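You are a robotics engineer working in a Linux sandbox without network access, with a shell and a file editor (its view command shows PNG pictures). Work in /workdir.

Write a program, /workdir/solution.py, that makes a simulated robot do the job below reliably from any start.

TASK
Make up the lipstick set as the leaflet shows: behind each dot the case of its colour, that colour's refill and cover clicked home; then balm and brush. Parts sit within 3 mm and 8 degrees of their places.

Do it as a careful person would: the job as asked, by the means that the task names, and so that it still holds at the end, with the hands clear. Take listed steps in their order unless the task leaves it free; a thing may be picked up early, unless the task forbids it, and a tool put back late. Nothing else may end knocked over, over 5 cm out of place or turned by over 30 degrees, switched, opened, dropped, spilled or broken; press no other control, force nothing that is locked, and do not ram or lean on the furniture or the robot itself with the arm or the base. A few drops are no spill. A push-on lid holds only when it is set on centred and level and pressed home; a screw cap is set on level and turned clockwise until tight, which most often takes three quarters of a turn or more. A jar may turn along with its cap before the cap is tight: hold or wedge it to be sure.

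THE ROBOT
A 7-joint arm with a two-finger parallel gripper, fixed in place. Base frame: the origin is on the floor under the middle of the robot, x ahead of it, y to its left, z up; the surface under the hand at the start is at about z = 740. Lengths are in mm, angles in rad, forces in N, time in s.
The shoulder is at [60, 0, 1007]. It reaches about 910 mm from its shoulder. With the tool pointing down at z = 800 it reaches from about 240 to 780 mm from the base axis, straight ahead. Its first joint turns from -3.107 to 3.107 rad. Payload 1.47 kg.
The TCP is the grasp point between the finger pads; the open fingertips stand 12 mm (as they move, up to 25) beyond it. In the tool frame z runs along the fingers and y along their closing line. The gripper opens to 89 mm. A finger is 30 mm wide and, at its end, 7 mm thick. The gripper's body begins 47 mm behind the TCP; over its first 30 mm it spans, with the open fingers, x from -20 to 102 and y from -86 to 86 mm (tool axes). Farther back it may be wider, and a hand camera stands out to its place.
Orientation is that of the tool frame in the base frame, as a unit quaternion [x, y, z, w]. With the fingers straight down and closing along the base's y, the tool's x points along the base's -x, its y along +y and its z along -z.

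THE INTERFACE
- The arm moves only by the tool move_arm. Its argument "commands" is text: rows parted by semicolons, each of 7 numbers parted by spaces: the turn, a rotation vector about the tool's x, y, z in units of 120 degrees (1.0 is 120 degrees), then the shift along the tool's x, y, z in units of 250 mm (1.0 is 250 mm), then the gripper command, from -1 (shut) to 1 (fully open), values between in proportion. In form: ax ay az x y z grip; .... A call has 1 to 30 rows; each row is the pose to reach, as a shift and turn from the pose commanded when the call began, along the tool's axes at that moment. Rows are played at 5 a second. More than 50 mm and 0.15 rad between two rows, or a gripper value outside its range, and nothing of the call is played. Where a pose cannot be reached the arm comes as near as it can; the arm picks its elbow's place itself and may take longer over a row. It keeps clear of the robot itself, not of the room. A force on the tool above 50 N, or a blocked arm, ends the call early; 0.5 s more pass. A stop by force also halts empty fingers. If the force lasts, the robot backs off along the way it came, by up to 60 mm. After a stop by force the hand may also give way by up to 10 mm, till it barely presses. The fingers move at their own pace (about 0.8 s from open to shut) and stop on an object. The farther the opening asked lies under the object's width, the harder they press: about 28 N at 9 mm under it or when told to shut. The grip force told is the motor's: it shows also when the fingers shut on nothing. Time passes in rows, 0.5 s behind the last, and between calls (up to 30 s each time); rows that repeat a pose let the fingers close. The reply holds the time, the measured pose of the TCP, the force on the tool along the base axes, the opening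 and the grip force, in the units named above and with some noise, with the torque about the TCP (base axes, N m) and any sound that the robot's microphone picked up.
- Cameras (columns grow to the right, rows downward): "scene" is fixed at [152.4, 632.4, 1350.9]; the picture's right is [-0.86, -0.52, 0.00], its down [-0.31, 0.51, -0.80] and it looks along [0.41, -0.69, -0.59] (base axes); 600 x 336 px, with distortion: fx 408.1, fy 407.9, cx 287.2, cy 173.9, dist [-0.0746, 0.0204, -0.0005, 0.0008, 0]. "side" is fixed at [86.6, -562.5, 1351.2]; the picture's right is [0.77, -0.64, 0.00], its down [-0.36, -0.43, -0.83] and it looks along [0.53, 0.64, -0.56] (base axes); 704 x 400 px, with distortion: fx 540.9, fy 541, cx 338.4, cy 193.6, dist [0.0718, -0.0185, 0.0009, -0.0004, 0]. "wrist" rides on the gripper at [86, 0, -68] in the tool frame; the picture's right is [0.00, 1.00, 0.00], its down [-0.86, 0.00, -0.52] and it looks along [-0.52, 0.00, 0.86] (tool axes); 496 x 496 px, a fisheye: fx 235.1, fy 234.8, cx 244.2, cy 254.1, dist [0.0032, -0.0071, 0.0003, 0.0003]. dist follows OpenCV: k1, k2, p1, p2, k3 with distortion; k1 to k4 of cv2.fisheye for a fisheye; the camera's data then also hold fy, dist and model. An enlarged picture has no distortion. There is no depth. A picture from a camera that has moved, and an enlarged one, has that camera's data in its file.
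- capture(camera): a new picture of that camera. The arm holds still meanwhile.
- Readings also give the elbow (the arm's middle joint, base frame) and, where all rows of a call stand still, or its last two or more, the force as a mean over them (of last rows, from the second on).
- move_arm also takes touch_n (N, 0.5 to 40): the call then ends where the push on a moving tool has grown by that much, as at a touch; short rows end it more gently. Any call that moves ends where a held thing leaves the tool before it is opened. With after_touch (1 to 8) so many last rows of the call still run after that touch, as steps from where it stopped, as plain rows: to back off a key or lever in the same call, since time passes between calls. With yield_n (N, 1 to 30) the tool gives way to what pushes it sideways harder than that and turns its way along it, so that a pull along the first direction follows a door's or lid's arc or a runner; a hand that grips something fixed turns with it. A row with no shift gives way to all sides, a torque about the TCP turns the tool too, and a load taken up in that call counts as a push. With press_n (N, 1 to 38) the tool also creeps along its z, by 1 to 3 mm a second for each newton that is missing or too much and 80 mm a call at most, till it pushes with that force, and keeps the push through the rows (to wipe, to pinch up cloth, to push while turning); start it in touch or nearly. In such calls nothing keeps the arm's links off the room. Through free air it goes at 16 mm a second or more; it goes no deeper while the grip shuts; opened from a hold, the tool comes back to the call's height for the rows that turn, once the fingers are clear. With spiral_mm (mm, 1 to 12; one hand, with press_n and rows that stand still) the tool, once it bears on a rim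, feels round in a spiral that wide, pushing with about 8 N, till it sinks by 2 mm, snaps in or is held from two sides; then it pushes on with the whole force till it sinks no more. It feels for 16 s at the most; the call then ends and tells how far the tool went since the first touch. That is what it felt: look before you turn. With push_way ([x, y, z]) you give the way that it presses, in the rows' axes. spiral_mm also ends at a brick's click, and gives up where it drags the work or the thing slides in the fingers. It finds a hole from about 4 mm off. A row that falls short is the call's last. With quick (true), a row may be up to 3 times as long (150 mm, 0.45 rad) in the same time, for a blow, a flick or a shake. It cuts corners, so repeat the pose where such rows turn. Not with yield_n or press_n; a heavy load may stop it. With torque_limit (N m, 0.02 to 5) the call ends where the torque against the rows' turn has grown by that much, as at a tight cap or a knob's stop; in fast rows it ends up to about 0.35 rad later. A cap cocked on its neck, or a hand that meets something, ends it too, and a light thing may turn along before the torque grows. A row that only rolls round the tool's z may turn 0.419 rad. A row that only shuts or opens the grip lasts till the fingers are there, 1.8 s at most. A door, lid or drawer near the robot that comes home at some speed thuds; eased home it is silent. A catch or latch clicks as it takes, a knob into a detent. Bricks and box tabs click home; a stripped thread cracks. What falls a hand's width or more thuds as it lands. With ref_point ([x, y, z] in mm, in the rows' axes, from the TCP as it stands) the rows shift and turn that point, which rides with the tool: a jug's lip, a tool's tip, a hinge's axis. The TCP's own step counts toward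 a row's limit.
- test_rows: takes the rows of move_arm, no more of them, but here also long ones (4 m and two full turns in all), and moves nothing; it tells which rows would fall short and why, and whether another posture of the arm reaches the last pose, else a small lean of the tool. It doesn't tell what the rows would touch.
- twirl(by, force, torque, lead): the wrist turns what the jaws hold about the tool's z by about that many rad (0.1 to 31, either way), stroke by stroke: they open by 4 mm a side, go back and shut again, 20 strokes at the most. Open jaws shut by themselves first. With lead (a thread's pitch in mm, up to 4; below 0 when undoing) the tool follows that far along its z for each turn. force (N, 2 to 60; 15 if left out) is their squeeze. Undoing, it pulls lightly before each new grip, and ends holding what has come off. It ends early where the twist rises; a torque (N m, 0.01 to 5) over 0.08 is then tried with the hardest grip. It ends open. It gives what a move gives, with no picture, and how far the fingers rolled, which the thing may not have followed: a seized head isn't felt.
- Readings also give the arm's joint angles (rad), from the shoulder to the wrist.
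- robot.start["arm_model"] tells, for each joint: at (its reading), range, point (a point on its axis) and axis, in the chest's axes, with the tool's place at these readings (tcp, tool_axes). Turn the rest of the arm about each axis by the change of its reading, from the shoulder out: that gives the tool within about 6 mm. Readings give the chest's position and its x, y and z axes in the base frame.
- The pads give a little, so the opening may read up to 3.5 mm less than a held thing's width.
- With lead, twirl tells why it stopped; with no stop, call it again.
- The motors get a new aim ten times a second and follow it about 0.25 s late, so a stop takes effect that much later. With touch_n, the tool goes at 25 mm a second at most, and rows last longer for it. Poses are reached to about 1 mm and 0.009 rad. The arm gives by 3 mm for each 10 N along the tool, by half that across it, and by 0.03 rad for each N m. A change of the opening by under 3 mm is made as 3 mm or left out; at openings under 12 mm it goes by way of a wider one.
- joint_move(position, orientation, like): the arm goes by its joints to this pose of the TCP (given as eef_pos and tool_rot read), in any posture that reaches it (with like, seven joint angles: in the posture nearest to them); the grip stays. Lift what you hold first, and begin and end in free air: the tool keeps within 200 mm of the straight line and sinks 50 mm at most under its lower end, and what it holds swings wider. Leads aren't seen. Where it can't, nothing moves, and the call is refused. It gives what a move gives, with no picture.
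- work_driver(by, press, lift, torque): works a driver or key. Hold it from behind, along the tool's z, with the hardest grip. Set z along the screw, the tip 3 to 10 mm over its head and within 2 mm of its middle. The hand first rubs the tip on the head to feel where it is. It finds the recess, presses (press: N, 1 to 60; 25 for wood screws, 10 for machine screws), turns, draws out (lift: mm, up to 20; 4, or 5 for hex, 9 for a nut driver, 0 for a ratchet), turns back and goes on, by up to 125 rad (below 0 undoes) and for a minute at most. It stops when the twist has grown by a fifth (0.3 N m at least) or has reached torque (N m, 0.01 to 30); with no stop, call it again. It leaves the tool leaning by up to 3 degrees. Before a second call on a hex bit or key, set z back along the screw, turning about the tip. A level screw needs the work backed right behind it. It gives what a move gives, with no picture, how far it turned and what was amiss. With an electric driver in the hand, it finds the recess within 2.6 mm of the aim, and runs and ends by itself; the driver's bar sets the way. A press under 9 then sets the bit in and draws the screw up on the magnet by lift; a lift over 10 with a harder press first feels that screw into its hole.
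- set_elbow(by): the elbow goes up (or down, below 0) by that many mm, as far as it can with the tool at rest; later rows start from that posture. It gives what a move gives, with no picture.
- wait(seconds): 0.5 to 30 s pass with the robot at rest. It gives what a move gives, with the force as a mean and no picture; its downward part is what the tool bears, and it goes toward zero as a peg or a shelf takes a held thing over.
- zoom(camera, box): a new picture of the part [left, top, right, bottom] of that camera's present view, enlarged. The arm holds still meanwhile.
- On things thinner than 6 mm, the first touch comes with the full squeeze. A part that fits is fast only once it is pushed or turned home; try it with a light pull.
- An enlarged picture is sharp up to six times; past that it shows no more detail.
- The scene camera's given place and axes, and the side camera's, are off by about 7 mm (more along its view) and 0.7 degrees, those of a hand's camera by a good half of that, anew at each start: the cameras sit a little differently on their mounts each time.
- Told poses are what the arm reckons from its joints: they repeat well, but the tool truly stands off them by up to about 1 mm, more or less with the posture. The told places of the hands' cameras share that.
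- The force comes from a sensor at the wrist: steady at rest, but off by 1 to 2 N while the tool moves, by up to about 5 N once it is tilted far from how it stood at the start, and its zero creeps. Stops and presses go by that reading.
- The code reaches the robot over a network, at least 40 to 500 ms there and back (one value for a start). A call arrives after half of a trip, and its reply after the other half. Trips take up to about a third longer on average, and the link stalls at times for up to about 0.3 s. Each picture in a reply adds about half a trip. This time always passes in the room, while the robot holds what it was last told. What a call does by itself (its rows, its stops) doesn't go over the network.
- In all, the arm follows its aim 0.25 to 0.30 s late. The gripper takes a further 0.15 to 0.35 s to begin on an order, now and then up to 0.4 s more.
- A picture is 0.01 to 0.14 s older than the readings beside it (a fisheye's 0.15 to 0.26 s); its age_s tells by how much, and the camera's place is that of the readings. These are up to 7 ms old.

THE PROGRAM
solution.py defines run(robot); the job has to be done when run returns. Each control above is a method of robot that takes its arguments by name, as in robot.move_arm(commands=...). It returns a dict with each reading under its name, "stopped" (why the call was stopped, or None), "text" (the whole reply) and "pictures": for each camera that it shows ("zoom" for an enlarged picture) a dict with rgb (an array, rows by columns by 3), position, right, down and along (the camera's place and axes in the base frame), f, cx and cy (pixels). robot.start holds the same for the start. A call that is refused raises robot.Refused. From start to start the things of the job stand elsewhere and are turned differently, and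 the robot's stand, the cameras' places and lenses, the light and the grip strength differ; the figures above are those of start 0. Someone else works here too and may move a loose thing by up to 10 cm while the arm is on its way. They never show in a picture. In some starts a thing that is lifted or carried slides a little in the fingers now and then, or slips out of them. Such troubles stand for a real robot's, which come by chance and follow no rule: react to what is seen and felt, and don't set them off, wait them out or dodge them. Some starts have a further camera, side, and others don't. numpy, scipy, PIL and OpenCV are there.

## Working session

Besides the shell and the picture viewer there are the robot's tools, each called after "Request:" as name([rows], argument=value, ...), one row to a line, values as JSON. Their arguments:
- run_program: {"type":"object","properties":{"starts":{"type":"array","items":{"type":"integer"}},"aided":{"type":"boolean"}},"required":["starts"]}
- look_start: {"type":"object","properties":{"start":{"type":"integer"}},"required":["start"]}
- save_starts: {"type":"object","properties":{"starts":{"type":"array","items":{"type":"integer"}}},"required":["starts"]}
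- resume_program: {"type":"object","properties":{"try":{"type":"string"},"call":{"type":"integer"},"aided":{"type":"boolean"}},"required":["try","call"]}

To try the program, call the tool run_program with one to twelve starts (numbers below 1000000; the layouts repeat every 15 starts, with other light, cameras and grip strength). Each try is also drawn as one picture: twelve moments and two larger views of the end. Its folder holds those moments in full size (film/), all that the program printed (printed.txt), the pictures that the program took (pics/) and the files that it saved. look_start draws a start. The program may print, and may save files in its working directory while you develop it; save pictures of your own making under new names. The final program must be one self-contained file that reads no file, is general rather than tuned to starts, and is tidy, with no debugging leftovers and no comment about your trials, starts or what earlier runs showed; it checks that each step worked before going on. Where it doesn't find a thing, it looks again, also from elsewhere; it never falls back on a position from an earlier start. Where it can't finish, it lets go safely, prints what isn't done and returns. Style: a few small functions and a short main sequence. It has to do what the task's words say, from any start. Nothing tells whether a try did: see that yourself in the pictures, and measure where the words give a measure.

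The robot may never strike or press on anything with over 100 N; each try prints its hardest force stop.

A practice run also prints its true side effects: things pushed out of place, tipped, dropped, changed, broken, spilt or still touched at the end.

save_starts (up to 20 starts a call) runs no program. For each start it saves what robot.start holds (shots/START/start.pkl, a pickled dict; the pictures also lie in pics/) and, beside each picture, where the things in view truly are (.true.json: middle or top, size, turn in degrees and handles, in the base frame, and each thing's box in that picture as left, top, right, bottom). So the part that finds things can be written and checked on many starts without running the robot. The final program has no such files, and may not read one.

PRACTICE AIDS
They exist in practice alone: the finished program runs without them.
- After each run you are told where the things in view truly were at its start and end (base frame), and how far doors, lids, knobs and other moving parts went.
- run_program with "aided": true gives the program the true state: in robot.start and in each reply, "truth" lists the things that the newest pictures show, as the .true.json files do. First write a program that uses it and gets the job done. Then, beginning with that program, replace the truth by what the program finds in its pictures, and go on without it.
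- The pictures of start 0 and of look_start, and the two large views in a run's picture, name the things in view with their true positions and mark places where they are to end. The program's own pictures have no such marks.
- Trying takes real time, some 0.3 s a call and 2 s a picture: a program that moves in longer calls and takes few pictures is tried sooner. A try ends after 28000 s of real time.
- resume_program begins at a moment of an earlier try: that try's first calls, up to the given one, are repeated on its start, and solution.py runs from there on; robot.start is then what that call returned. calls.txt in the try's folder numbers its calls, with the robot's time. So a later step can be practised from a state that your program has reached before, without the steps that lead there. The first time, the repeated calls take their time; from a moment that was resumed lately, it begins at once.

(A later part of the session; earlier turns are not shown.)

```bash
cd /workdir; cat src/b_vision.py src/b_x_finding.py
```

```text
# ---------------------------------------------------------------- pictures

# For each paint: hue from, to (degrees), saturation from, to, after white balance.
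PAINTS = {"purple": (255, 322, .2, 2), "pink": (328, 354, .18, .6), "red": (353, 372, .48, 2),
          "orange": (13, 27.5, .52, 2), "gold": (31, 58, .5, 2), "wood": (23, 40, .24, .54),
          "mint": (85, 185, .09, .6)}
NOMINAL_MOUNT = pose((86, 0, -68), Rotation.from_euler("ZX", (90, -31.15), degrees=True).as_matrix())


def within(value, low, high, soft):
    return np.clip(np.minimum(value - low, high - value) / soft + .5, 0, 1)


def sample(image, pixels, fill=0.0):
    """The image's values at pixels of shape (rows, columns, 2)."""
    pixels = pixels.astype(np.float32)
    return cv2.remap(image, pixels[..., 0], pixels[..., 1], cv2.INTER_LINEAR, borderValue=(fill,) * 3)


@dataclass
class Camera:
    """What is known of the wrist camera: where it sits on the tool, and how the table looks to it."""
    mount: np.ndarray
    grey: np.ndarray = None


class View:
    """One picture, with the tool's pose and opening at that moment."""

    def __init__(self, picture, tool, gap, camera):
        self.picture, self.tool, self.gap, self.camera = picture, tool, gap, camera
        self.fisheye = picture.get("model") == "fisheye"
        self.focal = np.array([picture["f"], picture.get("fy", picture["f"])])
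        self.centre = np.array([picture["cx"], picture["cy"]])
        self.shape = picture["rgb"].shape[:2]
        self.hand = hand_things(tool, gap)
        self.paints = {}

    @property
    def T(self):
        return self.tool @ self.camera.mount

    @property
    def eye(self):
        return self.T[:3, 3]

    def bent(self, angle):
        return angle * np.polyval([*self.picture["dist"][::-1], 1], angle ** 2)

    def project(self, points):
        p = apply(inverse(self.T), points)
        if self.fisheye:
            off = np.maximum(np.hypot(p[..., 0], p[..., 1]), 1e-9)
            scale = self.bent(np.minimum(np.arctan2(off, p[..., 2]), 1.6)) / off
        else:
            scale = 1 / np.maximum(p[..., 2], 1e-3)
        return p[..., :2] * scale[..., None] * self.focal + self.centre

    def rays(self, pixels):
        p = (np.asarray(pixels, float) - self.centre) / self.focal
        off = np.linalg.norm(p, axis=-1, keepdims=True)
        angle = off + (off - self.bent(off)) if self.fisheye else np.arctan(off)
        return np.concatenate([unit(p) * np.sin(angle), np.cos(angle)], -1) @ self.T[:3, :3].T

    def shows(self, points, margin=4):
        pixels, (rows, columns) = self.project(points), self.shape
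        inside = ((pixels >= margin) & (pixels < (columns - margin, rows - margin))).all(-1)
        if self.fisheye:
            inside &= np.linalg.norm(pixels - self.centre, axis=-1) < .51 * rows - margin
        return inside

    def pixel_size(self, point):
        to = point - self.eye
        return (np.linalg.norm(to) if self.fisheye else to @ self.T[:3, 2]) / self.focal[0]

    @cached_property
    def open_mask(self):
        """Where the picture shows the room, neither the hand nor the lens's rim."""
        pixels = np.mgrid[:self.shape[1]:4, :self.shape[0]:4].T + 1.5
        rays = self.rays(pixels.reshape(-1, 2))
        free = (cast(self.hand, self.eye, rays)[1] < 0) & self.shows(self.eye + rays, 0)
        free = cv2.erode(free.reshape(pixels.shape[:2]).astype(np.uint8), np.ones((5, 5)))
        return cv2.resize(free, self.shape[::-1], interpolation=cv2.INTER_NEAREST).astype(np.float32)

    @cached_property
    def rgb(self):
        return cv2.GaussianBlur(self.picture["rgb"].astype(np.float32), (0, 0), .6) / self.camera.grey

    @cached_property
    def hsv(self):
        return cv2.cvtColor(self.rgb, cv2.COLOR_RGB2HSV)

    @cached_property
    def contrast(self):
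        """Brightness and two colour differences; the latter weigh more, as shadows leave them alone."""
        mix = np.array([[.2, .3, .1], [1.5, -1.5, 0], [.6, .6, -1.2]], np.float32)
        return self.rgb @ mix.T

    def paint(self, name):
        """How well each pixel fits a paint, from 0 to 1."""
        if name not in self.paints:
            hue, saturation, value = cv2.split(self.hsv)
            if name == "black":
                fit = within(value, -1, .45, .15) * within(saturation * value, -1, .16, .06)
            else:
                low, high, pale, deep = PAINTS[name]
                hue = (hue - (low + high) / 2 + 180) % 360 - 180
                fit = within(hue, (low - high) / 2, (high - low) / 2, 4) * within(saturation, pale, deep, .08)
                fit *= within(value * saturation, .04, 9, .03)
            self.paints[name] = fit.astype(np.float32)
        return self.paints[name]


def table_grey(views):
    pixels = [v.picture["rgb"][v.open_mask > 0] for v in views]
    return np.median(np.concatenate(pixels), axis=0).astype(np.float32)


# ---------------------------------------------------------------- fitting models to edges

def circle(x, y, z, radius, spacing):
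    angle = np.linspace(0, 2 * np.pi, max(8, int(2 * np.pi * radius / spacing)), endpoint=False)
    out = np.column_stack([np.cos(angle), np.sin(angle), 0 * angle])
    return (x, y, z) + radius * out, np.cross(UP, out)


def line(start, end, spacing):
    count = int(np.linalg.norm(end - start) / spacing + .5)
    steps = (np.arange(count)[:, None] + .5) / max(count, 1)
    return start + steps * (end - start), np.tile(unit(end - start), (count, 1))


def curves(thing, eye):
    """Points and tangents, in the thing's own frame, of all that could show as an edge from the eye."""
    if not thing.turned:
        corners = np.array([[1, 1, 2], [-1, 1, 2], [-1, -1, 2], [1, -1, 2]]) * thing.box / 2
        found = [line(corners[i - 1], corners[i], 6) for i in range(4)]
        return found + [circle(x, y, thing.length, r, 2) for x, y, r, _ in MARKS.get(thing.kind, ())]
    profile, eye = PROFILES[thing.kind], apply(inverse(thing.T), eye)
    found = [circle(0, 0, z, r, 1.2) for z, r, _ in profile if r > 1]
    for (z0, r0, _), (z1, r1, _) in zip(profile, profile[1:]):
        cosine = (r0 + (r1 - r0) / (z1 - z0) * (eye[2] - z0)) / max(np.hypot(*eye[:2]), 1e-6)
        if abs(cosine) < 1 and z1 - z0 > 1:
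            for side in (1, -1):
                out = heading(bearing(eye) + side * np.arccos(cosine))
                found.append(line(r0 * out + z0 * UP, r1 * out + z1 * UP, 1.2))
    return found


def outline(view, thing, others):
    """The thing's visible edges: points, and for each the way across the edge."""
    points, tangents = (np.concatenate(c) for c in zip(*curves(thing, view.eye)))
    points = apply(thing.T, points)
    across = unit(np.cross(tangents @ thing.T[:3, :3].T, points - view.eye))
    sides = np.concatenate([points + .06 * across, points - .06 * across])
    depth, index, material = (a.reshape(2, -1) for a in cast([thing], view.eye, unit(sides - view.eye)))
    keep = (material[0] != material[1]) & view.shows(points)
    if not thing.turned:
        keep &= (material == TOP).any(0)
    points, across = points[keep], across[keep]
    for shift in (-1, 1):
        beside = points + shift * across - view.eye
        hidden = cast(others, view.eye, unit(beside))[0] < np.linalg.norm(beside, axis=1) - 2.5
        points, across = points[~hidden], across[~hidden]
    return points, across


def edges(view, thing, others, reach):
    """For the model's edge points: how far across the picture's edge lies, and how clear it is."""
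    points, across = outline(view, thing, [*others, *view.hand])
    if not len(points):
        return points, across, np.zeros(0), np.zeros(0)
    pixel = view.pixel_size(thing.middle)
    reach, step = max(reach, 1.5 * pixel), pixel / 2
    offsets = np.arange(-reach - 3 * pixel, reach + 3 * pixel, step)
    probes = points[:, None] + offsets[:, None] * across[:, None]
    along = unit(np.cross(across, points - view.eye))[:, None] * min(.4, 1.5 * pixel)
    profile = sum(sample(view.contrast, view.project(probes + k * along)) for k in (-1, 0, 1)) / 3
    slope = np.linalg.norm(gaussian_filter1d(profile, 1.6, axis=1, order=1, mode="nearest"), axis=2) * 2
    before, here, after = slope[:, :-2], slope[:, 1:-1], slope[:, 2:]
    offsets = offsets[1:-1]
    merit = (here >= before) * (here > after) * here * np.exp(-(offsets / reach) ** 2) * (abs(offsets) <= reach)
    best = np.arange(len(points)), merit.argmax(1)
    bend = np.minimum(before[best] - 2 * here[best] + after[best], -1e-6)
    offset = offsets[best[1]] + step * np.clip((before[best] - after[best]) / bend / 2, -.5, .5)
    return points, across, offset, np.clip((here[best] - .015) / .03, 0, 1) * (merit[best] > 0)


def leverage(points, across, frame):
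    """How far edge points move across for a shift along, and a turn about, the frame's axes."""
    R = frame[:3, :3]
    return np.hstack([across @ R, np.cross(points - frame[:3, 3], across) @ R])


def solve(rows, offsets, weights, spread, so_far, noise):
    """The step that best explains the offsets, heedless of outliers, within the given spread."""
    step, trust = np.zeros(len(spread)), weights
    for scale in (4, 2, 1, 1, 1):
        A = rows * spread
        normal = A.T @ (A * trust[:, None]) / (3 * noise) ** 2 + np.eye(len(spread))
        pull = A.T @ (trust * offsets) / (3 * noise) ** 2 - so_far / np.maximum(spread, 1e-9)
        step = spread * np.linalg.solve(normal, pull)
        trust = weights / (1 + ((offsets - rows @ step) / (scale * noise)) ** 2) ** 2
    return step


def fit(views, thing, others, spread, reaches=(2, 1, .6), axes=np.eye(3)):
    """Moves a thing onto its edges. spread: how far it may shift along and turn about the axes."""
    spread, so_far = np.array(spread, float), np.zeros(6)
    for reach in reaches:
        points, across, offsets, weights = (np.concatenate(a) for a in
                                            zip(*(edges(v, thing, others, reach) for v in views)))
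        frame = pose(thing.middle, axes)
        noise = max(reach / 4, min(v.pixel_size(thing.middle) for v in views) / 2)
        step = solve(leverage(points, across, frame), offsets, weights, spread, so_far, noise)
        thing, so_far = thing.moved(frame @ pose(step[:3], step[3:]) @ inverse(frame)), so_far + step
    return thing


def support(views, thing, others):
    """How many of the model's edge points the pictures bear out, and how many there are."""
    found = total = 0
    for view in views:
        _, _, offsets, weights = edges(view, thing, others, 1)
        found += weights @ (abs(offsets) < .3 + .6 * view.pixel_size(thing.middle))
        total += len(weights)
    return found, total


def confirmed(views, thing, others, share=.5, least=20):
    found, total = support(views, thing, others)
    return total >= least and found >= share * total


def calibrate(camera, views, stand):
    """Finds the camera's true mount, and the stand's place, from views of the stand."""
    spread, so_far = np.array([6, 6, 6, .02, .02, .02, 20, 20, 0, 0, 0, .2]), np.zeros(12)
    for reach in (7, 6, 4, 2, 1, 1):
        frame, data = pose(stand.middle), []
        for view in views:
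            points, across, offsets, weights = edges(view, stand, [], reach)
            rows = np.hstack([-leverage(points, across, view.T), leverage(points, across, frame)])
            data.append((rows, offsets, weights / max(1, view.pixel_size(stand.middle)) ** 2))
        step = solve(*(np.concatenate(a) for a in zip(*data)), spread, so_far, max(reach / 3, .5))
        camera.mount = camera.mount @ pose(step[:3], step[3:6])
        stand, so_far = stand.moved(frame @ pose(step[6:9], step[9:]) @ inverse(frame)), so_far + step
    return stand


# ---------------------------------------------------------------- finding the stand, holder and leaflet

CELL = 3.0
ON_TABLE = (20, 20, 0, 0, 0, .2)


def top_view(views, image_of, height):
    """The pictures laid on a level plane, as a map over x and y."""
    x, y = np.mgrid[AREA[0]:AREA[1]:CELL, AREA[2]:AREA[3]:CELL]
    points = np.stack([x, y, 0 * x + height], -1)
    total, weight = 0, 1e-9
    for view in views:
        pixels = view.project(points)
        w = sample(view.open_mask, pixels) * unit(view.eye - points)[..., 2] ** 12
        total, weight = total + w * sample(image_of(view), pixels), weight + w
    level = (total / weight).astype(np.float32)
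    return points, np.where(weight > 1e-6, level, np.median(level[weight > 1e-6]))


def best_match(points, level, regions, span, yaws):
    """The place and yaw at which the map is highest inside a pattern against the regions around it."""
    half = int(span / CELL)
    x, y = np.mgrid[-half:half + 1, -half:half + 1] * CELL
    best = (-np.inf, None)
    for yaw in np.radians(yaws):
        c, s = np.cos(yaw), np.sin(yaw)
        kernel = sum(w * mask / mask.sum() for w, mask in regions(c * x + s * y, c * y - s * x))
        score = cv2.filter2D(level, -1, kernel.astype(np.float32), borderType=cv2.BORDER_REPLICATE)
        cell = np.unravel_index(score.argmax(), score.shape)
        if score[cell] > best[0]:
            best = score[cell], pose((*points[cell][:2], TABLE), UP * yaw)
    return best


def brightness(view):
    return np.log(np.clip(view.rgb.min(2), .7, 1.7))


def find_stand(views):
    """A bright board with darker holes and dots."""
    def regions(x, y):
        out = np.maximum(abs(x) - 105, abs(y) - 55)
        marks = np.any([np.hypot(x - a, y - b) < r for a, b, r in HOLES + DOTS], axis=0)
        return (1, (out < 0) & ~marks), (-.5, marks), (-.5, (out > 0) & (out < 12))
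    score, T = best_match(*top_view(views, brightness, TABLE + 30), regions, 135, np.arange(0, 360, 4))
    return Thing("stand", T) if score > .15 else None


def find_holder(views):
    """A bar of wood."""
    def regions(x, y):
        out = np.maximum(abs(x) - 125, abs(y) - 30)
        return (1, out < 0), (-1, (out > 0) & (out < 20))
    wood = top_view(views, lambda view: view.paint("wood"), TABLE + 24)
    score, T = best_match(*wood, regions, 155, np.arange(0, 180, 3))
    return Thing("holder", T) if score > .3 else None


def find_leaflet(views, stand):
    """By its lower edge: paper behind it, table before it and beyond its ends."""
    def regions(x, y):
        return ((1, (abs(x) < 205) & (y > 0) & (y < 15)), (-.7, (abs(x) < 205) & (y < 0) & (y > -15)),
                (-.3, (abs(x) > 225) & (abs(x) < 250) & (abs(y - 8) < 8)))
    points, level = top_view(views, brightness, TABLE)
    level[(distance_to(stand, points.reshape(-1, 3)) < 25).reshape(level.shape) | (points[..., 0] < 560)] = 0
    score, T = best_match(points, level, regions, 255, np.arange(-125, -54, 1.5))
    sheet = T @ pose(turn=(LEAFLET_SLOPE, 0, 0)) @ pose((0, BOXES["leaflet"][1] / 2, -1))
    return fit(views, Thing("leaflet", sheet), [], ON_TABLE, (15, 8, 4, 2)) if score > .1 else None


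def dot_colours(views, stand):
    """The colour of each dot on the stand, in the order of the holes."""
    points = apply(stand.T, [[(x + dx, y + dy, stand.length) for dx, dy in product((-3, 0, 3), repeat=2)]
                             for x, y, _ in DOTS])
    score = sum(np.array([sample(v.paint(c) * v.open_mask, v.project(points)).mean(1) for c in COLOURS])
                for v in views)
    return [COLOURS[i] for i in linear_sum_assignment(-score.T)[1]]


# ---------------------------------------------------------------- finding the parts

def body_paint(kind, colour):
    return colour or {"balm": "mint", "brush": "black"}[kind]


def votes(view, thing):
    """For each material of a part, what each pixel says for it (1) or against it (-1)."""
    key = body_paint(*thing.key), "votes"
    if key not in view.paints:
        own, gold = view.paint(key[0]), view.paint("gold")
        maps = {NONE: -.5 * own, GOLD: np.maximum(2 * gold - 1, own - 1), HAIR: 0 * own,
                BORE: np.maximum(2 * own - 1, view.paint("black") - 1)}
        body = np.maximum(2 * own - 1, .7 * gold - 1)
        view.paints[key] = np.stack([maps.get(material, body) for material in range(HAIR + 1)])
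    return view.paints[key]


def face(view, thing, others, grid):
    """Points over what shows of a part and just around it, their materials, and the share that shows."""
    sight = unit(thing.middle - view.eye)
    side = np.cross(thing.axis + 1e-6, sight)
    wide, long = thing.radius + 4, thing.length / 2 * np.linalg.norm(side) + thing.radius + 6
    u, v = np.mgrid[-wide:wide:grid, -long:long:grid]
    plane = thing.middle + u[..., None] * unit(side) + v[..., None] * np.cross(sight, unit(side))
    rays = unit(plane.reshape(-1, 3) - view.eye)
    depth, index, material = cast([thing], view.eye, rays)
    inside = index == 0
    depth = np.where(inside, depth, np.linalg.norm(thing.middle - view.eye))
    points = view.eye + rays * depth[:, None]
    keep = cv2.dilate(inside.reshape(u.shape).astype(np.uint8), np.ones((3, 3))).ravel() > 0
    keep &= view.shows(points) & (cast([*others, *view.hand], view.eye, rays)[0] > depth - 1)
    return points[keep], material[keep], keep[inside].mean()


def best_shift(view, thing, others, motions, grid=1.6):
    """The part after that one of some motions which fits the picture's colours best.

    Gives also the area (mm2) that fits, less the area that doesn't, and the whole area that shows."""
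    points, material, _ = face(view, thing, others, grid)
    moved = points @ motions[:, :3, :3].transpose(0, 2, 1) + motions[:, None, :3, 3]
    pixels = np.clip(view.project(moved).round().astype(int), 0, np.array(view.shape[::-1]) - 1)
    area = votes(view, thing)[material, pixels[..., 1], pixels[..., 0]].sum(1) * grid ** 2
    return thing.moved(motions[area.argmax()]), area.max(), np.count_nonzero(material) * grid ** 2


def shifts(reach, step, first=(1, 0, 0), second=(0, 1, 0)):
    offsets = sorted(np.arange(-reach, reach + step / 2, step), key=abs)
    return np.array([pose(a * np.array(first) + b * np.array(second)) for a, b in product(offsets, offsets)])


def evidence(view, thing, others):
    """A part's rating, and the shares of its area and of its edges that the picture bears out."""
    _, area, shown = best_shift(view, thing, others, shifts(0, 1), 1)
    found, total = support([view], thing, others)
    return area + 2.5 * (2 * found - total), (1 + area / max(shown, 1)) / 2, found / max(total, 20)


def convincing(view, thing, others):
    _, colours, outlines = evidence(view, thing, others)
    return outlines > .55 and colours > (.1 if thing.kind == "brush" else .35)  # the brush mirrors what is near


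def part_points(part):
    heights = np.linspace(0, part.length, 7)
    return apply(part.T, np.concatenate([circle(0, 0, z, part.radius, 8)[0] for z in heights]))


def possible(part, things, slack=4):
    """Whether a part could rest so: not sunk into anything, and level on the table or else propped."""
    points = part_points(part)
    depths = [TABLE - points[:, 2]]
    for thing in (t for t in things if t.kind in MARKS):
        x, y, z = apply(inverse(thing.T), points).T
        floor = STAND_FLOOR if thing.kind == "stand" else HOLDER_FLOOR.get(part.kind, thing.length)
        beside_holes = [np.maximum(np.hypot(x - a, y - b) - r - 2.5, floor - z)
                        for a, b, r, mark in MARKS[thing.kind] if mark == HOLE]
        long, broad, high = thing.box
        depths.append(np.min([long / 2 - abs(x), broad / 2 - abs(y), high - z, *beside_holes], axis=0))
    on_table = not part.leaning and depths[0].max() > -2
    return np.max(depths) < slack and (on_table or any(distance_to(t, points).min() < slack for t in things))


def settle(view, part, others):
    """Fits a part that rests on something."""
    if not part.leaning:
        return fit([view], part, others, (5, 5, 0, 0, 0, .2 * part.lying), (2.5, 1.5, .8, .5))
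    sight = part_at(*part.key, part.middle, unit(part.middle - view.eye)).T[:3, :3]
    part = fit([view], part, others, (6, 6, 25, .2, .2, .2), (4, 3, 2.5, 1.5, 1, .8, .5), sight)
    return part_at(*part.key, part.middle, part.axis)


def best_fit(view, guesses, others):
    """The rating and the pose of the best of some guesses, each tried either way round."""
    guesses = guesses + [reversed_part(part) for part in guesses if part.lying or part.kind not in HOLDER_FLOOR]
    guesses += [best_shift(view, part, others, shifts(4.5, 1.5))[0] for part in guesses]
    parts = [settle(view, part, others) for part in guesses]
    rated = [(evidence(view, part, others)[0] - 60 * (part.axis[2] < -.7) - 60 * part.leaning, part)
             for part in parts if possible(part, others)]
    return max(rated, key=lambda option: option[0], default=(-np.inf, None))


def fit_held(view, part, others):
    """Fits a held part. Gives its pose, and whether it has slid down or turned between the pads."""
    def rating(option):
        found, total = support([view], option[1], others)
        return 2 * found - total - option[0]
    axes, pivot = view.tool[:3, :3], apply(view.tool, (0, 0, tip_reach(view.gap) - 10))
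    firm = 0, fit([view], part, others, (.8, .3, .1, .002, .006, .002), (2, 1, .6), axes)
    if confirmed([view], firm[1], others, .85):
        return firm[1], False
    slides = [(25 + 2 * abs(down) + abs(tilt), raised(turned_about(pivot, axes[:, 1] * np.radians(tilt)), -down))
              for down, tilt in product((-2, 0, 2, 4, 7, 10), (0, 5, -5, 10, -10, 16, -16, 23, -23))]
    slid = [(doubt, fit([view], part.moved(slide), others, (.8, .3, 1, .002, .04, .002), (2, 1, .6), axes))
            for doubt, slide in slides]
    best = max(firm, *slid, key=rating)[1]
    has_slid = np.linalg.norm(best.foot - firm[1].foot) > 2.2 or best.axis @ firm[1].axis < np.cos(.06)
    return best if has_slid else firm[1], has_slid


def vanished(view, part, others):
    """Whether the picture shows that a part is no longer where it was."""
    if np.linalg.norm(part.middle - view.eye) > 330 or face(view, part, others, 2)[2] < .35:
        return False
    _, area, shown = best_shift(view, part, others, shifts(3, 3), 2)
    return area < -.3 * shown and not confirmed([view], fit([view], part, others, (2, 2, 0, 0, 0, 0)), others, .6)


def under(point, things):
    """The stand or holder that is under a point, if any."""
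    return next((t for t in things if t.kind in MARKS and distance_to(t, [(*point[:2], TABLE + 5)])[0] < 0), None)


def sockets(kind, thing):
    """Where the foot of a part may stand in or on a thing."""
    if thing.kind == "holder" and kind in HOLDER_FLOOR:
        return [apply(thing.T, (x, 0, HOLDER_FLOOR[kind])) for x in HOLDER_SLOTS]
    if thing.kind == "stand":
        return [apply(thing.T, (x, y, STAND_FLOOR)) for x, y, r in HOLES if r > PROFILES[kind][:, 1].max()]
    if thing.kind == "case" and thing.axis[2] > .9 and kind in ON_CASE:
        return [thing.at(ON_CASE[kind])]
    return []


def postures(key, eye, point, things):
    """The ways in which a part that is seen in line with a point may rest."""
    probe, ray = part_at(*key, np.zeros(3), UP), unit(point - eye)
    rests = [(probe.length / 2, UP)] + [(probe.length / 2, -UP)] * (probe.kind not in HOLDER_FLOOR)
    rests += [(probe.radius, heading(yaw)) for yaw in np.radians(np.arange(0, 360, 20))]
    for level in {TABLE} | {t.top for t in things if t.kind in MARKS}:
        for height, axis in rests:
            yield part_at(*key, eye + ray * (level + height - eye[2]) / ray[2], axis)


def socketed(key, eye, point, things):
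    """The ways in which a part that is seen in line with a point may stand in a hole or on a case."""
    parts = [Thing(key[0], pose(foot), key[1]) for thing in things for foot in sockets(key[0], thing)]
    return [p for p in parts if np.linalg.norm(np.cross(p.middle - eye, unit(point - eye))) < 15 + p.length / 4]


def leanings(key, eye, point, things):
    """The ways in which a part that is seen in line with a point may lean, or be caught in a hole."""
    ray, rises = unit(point - eye), np.radians((-70, -45, -18, 18, 45, 70))
    for height, rise, yaw in product((20, 32, 44, 56, 68), rises, np.radians(np.arange(0, 360, 30))):
        middle = eye + ray * (TABLE + height - eye[2]) / ray[2]
        yield part_at(*key, middle, np.cos(rise) * heading(yaw) + np.sin(rise) * UP)


def explain(view, point, keys, things, ways):
    """The rating and the pose of the part that best explains what is seen in line with a point."""
    guesses = []
    for key in keys:
        trials = [best_shift(view, part, things, shifts(9, 3), 2.4)
                  for part in ways(key, view.eye, point, things) if possible(part, things, 10)]
        parts = [part for part, _, _ in sorted(trials, key=lambda trial: -trial[1])]
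        guesses += [part for part in parts if part.lying][:4] + [part for part in parts if not part.lying][:3]
        guesses += socketed(key, view.eye, point, things)
    return best_fit(view, guesses, things)


def sightings(view, paint, things):
    """Points in line with those patches of a paint that no known thing explains."""
    mask = np.maximum(view.paint(paint), view.paint("gold") * (paint == "mint")) * view.open_mask > .5
    _, index, material = cast(things, view.eye, view.rays(np.column_stack([columns, rows])))
    explains = np.array([t.turned or t.kind == "leaflet" or (t.kind, paint) == ("holder", "mint")
                         for t in things] + [False])
    taken = explains[index] | (material == DOT) | (material == HOLE) & (paint == "black")
    mask[rows[taken], columns[taken]] = False
    mask = cv2.morphologyEx(mask.astype(np.uint8), cv2.MORPH_OPEN, np.ones((3, 3)))
    _, _, stats, centres = cv2.connectedComponentsWithStats(mask)
    points = []
    for area, ray in sorted(zip(stats[1:, cv2.CC_STAT_AREA], view.rays(centres[1:])), key=lambda s: -s[0]):
        point = view.eye + ray * (TABLE + 25 - view.eye[2]) / min(ray[2], -1e-3)
        if ray[2] < -.6 and 50 < area * view.pixel_size(point) ** 2 < 4000:
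            points.append(point)
    if paint == "black":
        slots = [apply(t.T, (x, y, 7)) for t in things for x, y, r, _ in MARKS.get(t.kind, ()) if r < 7]
        points += [foot + UP * 50 for foot in slots if all(np.linalg.norm(t.foot - foot) > 15 or not t.turned
                                                           for t in things)]
    return [p for p in points if AREA[0] < p[0] < AREA[1] and AREA[2] < p[1] < AREA[3]
            and view.shows(p, 25) and np.linalg.norm(p - view.eye) < 400]


def recognise(view, point, keys, fallen, things):
    """The part that an enlarged picture shows near a point, if any. Those that have fallen may lean."""
    options = [explain(view, point, keys, things, postures)]
    if not (options[0][1] and confirmed([view], options[0][1], things, .8)):
        seen = sightings(view, body_paint(*keys[0]), things)
        nearest = min(seen, key=lambda other: np.linalg.norm(other - point), default=point)
        options.append(explain(view, nearest, keys, things, postures))
        options.append(explain(view, nearest, fallen, things, leanings))
    part = max(options, key=lambda option: option[0])[1]
    return part if part and face(view, part, [], 2)[2] > .75 and convincing(view, part, things) else None
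```

```bash
cd /workdir; cat dev/par2.py dev/res.py dev/log.py; ls runs | tail -20; cat dev/show.sh; cat runs/029*/out.txt | head -80 | cut -c1-220
```

```text
JOINED = PARTS[:5]; FALLEN = [PARTS[5]]

# ======== development: take up a job midway ========
_look_round = look_round
def look_round(scene):
    scene.last_seen.update({key: np.array([500., 0, 760]) for key in FALLEN})
    scene.survey()
    for key in JOINED:
        scene.parts[key] = scene.seat(key); scene.joined.add(key)
    scene.search(PARTS, LOOKOUTS)
def _run(robot):
    scene = Scene(Arm(robot))
    persist(scene, look_round, tries=3)
    for key in FALLEN: persist(scene, put_in_place, key)
    withdraw(scene)


# ======== development logging ========
import pickle as _pk, time as _time, traceback as _tb
np.set_printoptions(precision=2, suppress=True, linewidth=200)
_out = open("out.txt", "w", buffering=1)
_S = {"truth": {}, "clock": 0, "n": 0, "views": [], "calls": 0, "scene": None}
_print = print
def log(*a): _print("%6.1f c%d" % (_S["clock"], _S["calls"]), *a, file=_out)
def print(*a): _print(*a); log("PRINT", *a)
def _tn(k): return {'balm':'lip balm pot','brush':'lip brush'}.get(k[0], f'{k[1]} lipstick {k[0]}')
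def _err(p):
    t = _S["truth"].get(_tn(p.key))
    return "" if not t else "err %s tilt %s" % (p.middle - t["centre"], t["tilt"])
class _Robot:
    def __init__(s, r): s.r, s.start, s.Refused = r, r.start, r.Refused
    def __getattr__(s, name):
        def call(**kw):
            r = getattr(s.r, name)(**kw); _S["calls"] += 1; _S["clock"] = r.get("clock", _S["clock"])
            if _S["clock"] > 2200: raise RuntimeError("watchdog")
            t = r.get("truth")
            if t:
                for x in (t if isinstance(t, list) else t["things"]): _S["truth"][x["name"]] = x
            if name in ("move_arm", "joint_move"):
                o = {k: v for k, v in kw.items() if k in ("touch_n", "press_n", "spiral_mm")}
                T = pose(r["eef_pos"], Rotation.from_quat(r["tool_rot"]).as_matrix())
                log("   mv", kw.get("commands", "").count(";") + 1, o, np.array(r["eef_pos"]), np.degrees(tool_angles(T)).round(1), "F", np.array(r["force"]), "g", r["finger_gap"], r["gripper_force"],
                    "q", np.round(r["joint angles"], 1), np.round(wrist(T)[2:], 1), (r["stopped"] or "")[:150], r.get("heard") or "")
            return r
        return call
def _wrap(owner, name, after=None):
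    f = owner[name] if isinstance(owner, dict) else getattr(owner, name)
    def g(*a, **k):
        r = f(*a, **k)
        if after: after(r, *a)
        return r
    owner.__setitem__(name, g) if isinstance(owner, dict) else setattr(owner, name, g)
def _keep(v, sc, *a):
    pic = dict(v.picture); pic["rgb"] = cv2.imencode(".png", pic["rgb"])[1]
    _S["views"].append(dict(pic=pic, tool=v.tool, gap=v.gap, mount=sc.camera.mount, grey=sc.camera.grey, args=a, calls=_S["calls"],
        things=[(t.kind, t.T, t.colour) for t in sc.standing()], held=sc.held and (sc.held.kind, sc.held.T, sc.held.colour), truth=dict(_S["truth"])))
    _S["scene"] = sc; log("view", len(_S["views"]) - 1, "zoom" if a else "fisheye", *a[:1])
_G = globals()
_wrap(Scene, "capture", _keep); _wrap(Scene, "zoom", _keep)
_wrap(Scene, "forget", lambda r, sc, k: log("forget", k))
_wrap(Scene, "locate", lambda r, sc, v, k: log("locate", k, r, sc.fixtures.get(k) and sc.fixtures[k].foot))
_wrap(Scene, "survey", lambda r, sc: log("survey", {k: (t.foot, np.degrees(bearing(t.T[:, 0])).round(1)) for k, t in sc.fixtures.items()}, sc.colours, (inverse(NOMINAL_MOUNT) @ sc.camera.mount)[:3, 3]))
_wrap(Scene, "measure_seat", lambda r, sc, v, k: log("mouth", r, "stand", sc.stand.foot, "foot", sc.carried.foot))
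_wrap(_G, "convincing", lambda r, v, t, o: log("  seen", t.name, t.middle, t.axis, r, np.array(evidence(v, t, o)), _err(t)))
_wrap(_G, "plan", lambda r, p, s, t: log("== PLAN", p.name, p.middle, np.degrees(tool_angles(r[0])).round(), "-> seat" if r[1] is s else ("->", r[1].middle, r[1].axis), "cost %.1f" % cost(r[0], p, t)))
_mg = Scene.measure_grip
def _measure_grip(sc, v):
    a = sc.held; _mg(sc, v); b = sc.held
    log("grip", b.name, "foot", a.foot, "->", b.foot, "turn", np.degrees(np.cross(a.axis, b.axis)).round(1), np.array(evidence(v, sc.carried, sc.standing())), _err(sc.carried))
Scene.measure_grip = _measure_grip
def _init(self, *a):
    Exception.__init__(self, *a); log("SETBACK", *a)
    _S[a[0]] = _S.get(a[0], 0) + 1
    if _S[a[0]] < 4: _print("c%d %s" % (_S["calls"], a[0][:60]))
Setback.__init__ = _init
_wrap(Arm, "press", lambda r, a, l: log("pressed", round(r, 1), a.heard))
_run = run
def run(robot):
    t0 = _time.process_time()
    try: _run(_Robot(robot))
    except Exception: _print(_tb.format_exc()[-900:]); log(_tb.format_exc())
    _pk.dump(_S["views"], open("views.pkl", "wb")); _print("clock %.0f cpu %.0f views %d" % (_S["clock"], _time.process_time() - t0, len(_S["views"])))
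021_start103
022_start103
023_start101
024_start101
025_start103
026_start105
026_start106
026_start107
026_start108
026_start109
026_start110
026_start111
026_start112
027_start113
027_start114
027_start115
027_start116
027_start117
028_start115
029_start117
#!/bin/bash
# show.sh run from to : compact log
grep -v " view " $1/out.txt | awk -v a=$2 -v b=$3 '{c=substr($2,2)+0; if(c>=a&&c<=b) print}' | sed -E 's/ q \[[^]]*\] \[[^]]*\]//; s/the force on the tool changed by as much as was asked.*/TOUCH/; s/ +/ /g; s/\{\} //; s/'"'"'//g' | cut -c1-${4:-190}
 932.1 c1    mv 3 {} [518.6 -10.  970.4] [-0.  0.  0.] F [ 0.4 -0.1  0.2] g 88.8 0.0 q [ 0.  -0.  -0.   2.1 -0.   1.1 -0. ] [1.1 0. ]  
 933.7 c2    mv 1 {} [ 459.9    0.4 1020.1] [ 0.1  0.1 -0. ] F [ 0.3 -0.5 -0.4] g 88.8 0.1 q [ 0.  -0.3 -0.   2.2 -0.   1.2  0. ] [1.2 0. ]  
 938.0 c3    mv 16 {} [540.3 389.3 924.5] [-0.2 14.8  0. ] F [ 1.3 -0.8  0.8] g 88.8 0.2 q [ 0.4  0.4  0.4  1.7 -0.4  0.9  1. ] [ 0.9 -0.9]  
 938.0 c4 view 0 fisheye
 941.8 c5    mv 10 {} [540.2 129.6 925. ] [-0.3 14.9  0. ] F [ 0.9 -0.8  0.4] g 88.8 0.1 q [ 0.1 -0.   0.2  2.3 -0.1  0.6  0.4] [ 0.6 -0.4]  
 941.8 c6 view 1 fisheye
 945.7 c7    mv 10 {} [ 540.4 -130.4  924.5] [-0.1 14.9 -0.1] F [ 0.8 -1.   0.7] g 88.8 0.0 q [-0.2 -0.  -0.1  2.3  0.1  0.6 -0.4] [0.6 0.4]  
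 945.7 c8 view 2 fisheye
 949.4 c9    mv 10 {} [ 540.5 -390.7  924.8] [-0.  14.9 -0.1] F [ 1.2 -1.   0.6] g 88.8 0.1 q [-0.5  0.4 -0.3  1.7  0.4  0.9 -0.9] [0.9 0.9]  
 949.4 c10 view 3 fisheye
 955.6 c11    mv 14 {} [499.   12.4 885.4] [-80.3  -0.   -0.2] F [ 0.5 -0.6  0.1] g 88.8 0.0 q [ 0.1  0.  -0.1  2.3  0.   0.9  1.4] [ 0.9 -1.4]  
 955.6 c12 view 4 fisheye
 960.2 c13    mv 14 {} [499.4  12.  885.4] [ 0.  -0.2 -0.1] F [ 0.3 -0.6  0. ] g 88.8 0.1 q [ 0.1  0.  -0.1  2.3  0.   0.9  0. ] [ 0.9 -0. ]  
 960.2 c14 view 5 fisheye
 964.8 c15    mv 14 {} [499.   11.9 885.2] [80.3 -0.1  0.1] F [ 0.  -0.3  0.4] g 88.8 0.0 q [ 0.1  0.  -0.1  2.3  0.   0.9 -1.4] [0.9 1.4]  
 964.8 c16 view 6 fisheye
 964.8 c16 locate stand True [497.43   7.37 740.  ]
 964.8 c16 locate holder True [ 547.03 -206.47  740.  ]
 964.8 c16 survey {'leaflet': (array([829.52,  43.26, 871.86]), np.float64(-90.8)), 'stand': (array([497.43,   7.37, 740.  ]), np.float64(-4.4)), 'holder': (array([ 547.03, -206.47,  740.  ]), np.float64(56.0))} ['purple
 971.3 c17    mv 14 {} [539.1 390.1 925.3] [ 0.1 14.9 -0. ] F [ 1.1 -0.6  0.6] g 88.8 0.1 q [ 0.6  0.4  0.1  1.7 -0.3  0.9  0.9] [ 0.9 -0.9]  
 971.3 c18 view 7 fisheye
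 971.3 c19 view 8 zoom [604.98 118.34 765.  ]
 971.3 c19   seen orange cover [604.17 118.08 762.51] [0. 0. 1.] True [1066.52    0.88    0.88] err [1.17 0.08 0.51] tilt 0
 971.3 c20 view 9 zoom [657.04 273.64 765.  ]
 971.3 c20   seen pink cover [661.48 270.62 750.5 ] [-0.42 -0.91  0.  ] True [1343.87    0.92    0.94] err [ 0.48 -0.38  0.5 ] tilt 90
 971.3 c21 view 10 zoom [698.71 172.02 765.  ]
 971.3 c21   seen red cover [698.24 171.98 762.51] [0. 0. 1.] True [1015.09    0.84    0.94] err [0.24 0.98 0.51] tilt 0
 971.3 c22 view 11 zoom [632.04 322.54 765.  ]
 971.3 c22   seen purple cover [630.05 325.17 762.51] [0. 0. 1.] True [624.13   0.8    0.8 ] err [0.05 0.17 0.51] tilt 0
 971.3 c23 view 12 zoom [441.12 199.87 765.  ]
 971.3 c23   seen balm [419.86 180.72 758.01] [0. 0. 1.] True [812.14   0.72   0.72] err [-0.14 -0.28  0.01] tilt 0
 985.6 c24    mv 10 {} [539.8 129.5 925.5] [-0.  15.1  0. ] F [ 1.1 -0.7  0.9] g 88.8 0.0 q [ 0.3 -0.  -0.   2.3 -0.1  0.6  0.4] [ 0.6 -0.4]  
 985.6 c25 view 13 fisheye
 985.6 c26 view 14 zoom [604.61 -60.47 765.  ]
 985.6 c26   seen orange refill [589.95 -67.82 748.  ] [ 0.96 -0.28  0.  ] True [354.77   0.84   0.84] err [ 0.95 -1.82  0.  ] tilt 90
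 985.6 c27 view 15 zoom [532.45  68.8  765.  ]
 985.6 c27   seen brush [515.56  63.65 746.  ] [ 1.   -0.07  0.  ] False [-290.95    0.5     0.  ] err [ 25.56 352.65 -49.  ] tilt 0
 985.6 c28 view 16 zoom [449.86  41.09 797.  ]
 985.6 c29 view 17 zoom [ 574.97 -165.01  797.  ]
 985.6 c29   seen brush [ 570.44 -199.81  770.  ] [0.19 0.98 0.  ] False [-842.02    0.06    0.26] err [ 80.44  89.19 -25.  ] tilt 0
 985.6 c30 view 18 zoom [ 602.92 -123.54  797.  ]
 985.6 c30   seen brush [ 576.26 -163.83  795.51] [0. 0. 1.] False [-814.29    0.06    0.26] err [ 86.26 125.17   0.51] tilt 0
1001.3 c31    mv 10 {} [ 540.1 -130.5  924.2] [-0.  15.1  0. ] F [ 0.8 -0.7  0.7] g 88.8 0.1 q [ 0.  -0.  -0.3  2.3  0.1  0.6 -0.4] [0.6 0.4]  
1001.3 c32 view 19 fisheye
1001.3 c33 view 20 zoom [ 509.95 -258.57  765.  ]
1001.3 c33   seen pink refill [ 518.13 -249.03  774.51] [0. 0. 1.] True [226.99   0.52   0.95] err [ 0.13 -2.03 -0.49] tilt 0
1001.3 c34 view 21 zoom [ 572.68 -167.74  765.  ]
1001.3 c34   seen red refill [ 574.3  -165.75  774.51] [0. 0. 1.] True [343.24   0.84   0.94] err [ 0.3  -1.75 -0.49] tilt 0
1001.3 c35 view 22 zoom [604.63 -25.29 765.  ]
1001.3 c35   seen brush [573.89  -6.89 802.51] [0. 0. 1.] False [-367.33    0.19    0.04] err [ 83.89 282.11   7.51] tilt 0
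1001.3 c36 view 23 zoom [604.93 -88.11 765.  ]
1001.3 c36   seen brush [ 602.64 -125.67  795.51] [0. 0. 1.] True [156.16   0.37   0.78] err [112.64 163.33   0.51] tilt 0
1001.3 c36 SETBACK no grip reaches the orange refill
1019.9 c37    mv 7 {} [604.7 -65.6 893.8] [-16.3  -0.  -14.4] F [-0.6 -0.9  0.2] g 26.9 0.0 q [ 0.2  0.4 -0.3  1.8 -0.2  1.1  0.3] [ 1.1 -0.4]  
1019.9 c38 view 24 fisheye
1019.9 c38 forget ('brush', '')
1019.9 c39 view 25 zoom [614.22  -3.37 765.  ]
1019.9 c39   seen brush [614.08  -7.34 760.56] [ 0.03 -0.95  0.32] False [-492.69    0.35    0.28] err [124.08 281.66 -34.44] tilt 0
1019.9 c40 view 26 zoom [615.66 -90.2  765.  ]
1019.9 c40   seen brush [629.67 -84.43 796.81] [0.22 0.18 0.96] False [-225.63    0.34    0.36] err [139.67 204.57   1.81] tilt 0
1019.9 c41 view 27 zoom [449.86  41.09 797.  ]
1019.9 c42 view 28 zoom [ 491.14 -289.39  797.  ]
1019.9 c42   seen brush [ 491.32 -289.21  795.51] [0. 0. 1.] True [873.81   0.83   0.99] err [ 1.32 -0.21  0.51] tilt 0
1019.9 c43 view 29 zoom [589.95 -67.82 748.  ]
1019.9 c43   seen orange refill [589.28 -66.66 748.  ] [ 0.96 -0.28  0.  ] True [827.15   0.87   0.97] err [ 0.28 -0.66  0.  ] tilt 90
1037.1 c44    mv 5 {} [607.4 -72.4 871.5] [-16.4  -0.1   0.2] F [ 0.4 -0.4  0.1] g 0.0 22.7 q [ 0.   0.4 -0.2  1.8  0.1  0.9  0.1] [ 0.9 -0.2]  
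1042.0 c45    mv 19 {'touch_n': 4.0} [607.6 -72.  786.4] [-16.6  -0.1   0.2] F [ 0.7 -0.4  0.3] g 0.0 23.2 q [ 0.   0.5 -0.2  1.9  0.1  0.7  0.1] [ 0.7 -0.2]  
1044.2 c46    mv 6 {'touch_n': 3.5} [608.5 -71.9 779.5] [-16.6  -0.1   0.2] F [ 0.5 -0.2  0.8] g 0.0 22.3 q [ 0.   0.5 -0.2  1.9  0.1  0.7  0.1] [ 0.7 -0.2] stopped in row 6: the force on the tool changed by as much as w
1045.7 c47    mv 2 {} [608.6 -71.9 779.4] [-16.6  -0.1   0.2] F [ 0.3 -0.2  2.4] g 0.0 21.6 q [ 0.   0.5 -0.2  1.9  0.1  0.7  0.1] [ 0.7 -0.2]  
1050.5 c48    mv 19 {'touch_n': 10.0} [641.4 -81.6 778.4] [-16.4  -0.1   0.2] F [ 0.5 -0.4  0.4] g 0.0 22.3 q [ 0.   0.6 -0.2  1.7  0.1  0.8  0.1] [ 0.8 -0.1]  
1050.5 c48 forget ('refill', 'orange')
1052.2 c49    mv 3 {} [641.6 -82.4 827.2] [-16.4  -0.    0.2] F [ 0.4 -0.4  0.2] g 0.0 22.7 q [ 0.   0.6 -0.2  1.7  0.1  0.9  0.1] [ 0.9 -0.1]  
1054.4 c50    mv 3 {} [641.5 -82.2 826.8] [-16.4  -0.1   0.2] F [ 0.5 -0.7  0.3] g 26.9 0.0 q [ 0.   0.6 -0.2  1.7  0.1  0.9  0.1] [ 0.9 -0.1]  
1054.4 c51 view 30 fisheye
1054.4 c52 view 31 zoom [610.04 -72.7  765.  ]
1054.4 c52   seen orange refill [589.25 -66.4  748.  ] [ 0.97 -0.25  0.  ] True [766.62   0.89   0.97] err [-0.75 -0.4   0.  ] tilt 90
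1054.4 c52 SETBACK no grip reaches the orange refill
1065.0 c53    mv 5 {} [608.2 -71.2 871.3] [-14.7   0.   -0.2] F [ 0.3 -0.8 -0.1] g 26.9 0.1 q [ 0.   0.4 -0.2  1.8  0.1  0.9  0.1] [ 0.9 -0.1]  
1065.0 c54 view 32 fisheye
1065.0 c55 view 33 zoom [589.25 -66.4  748.  ]
```

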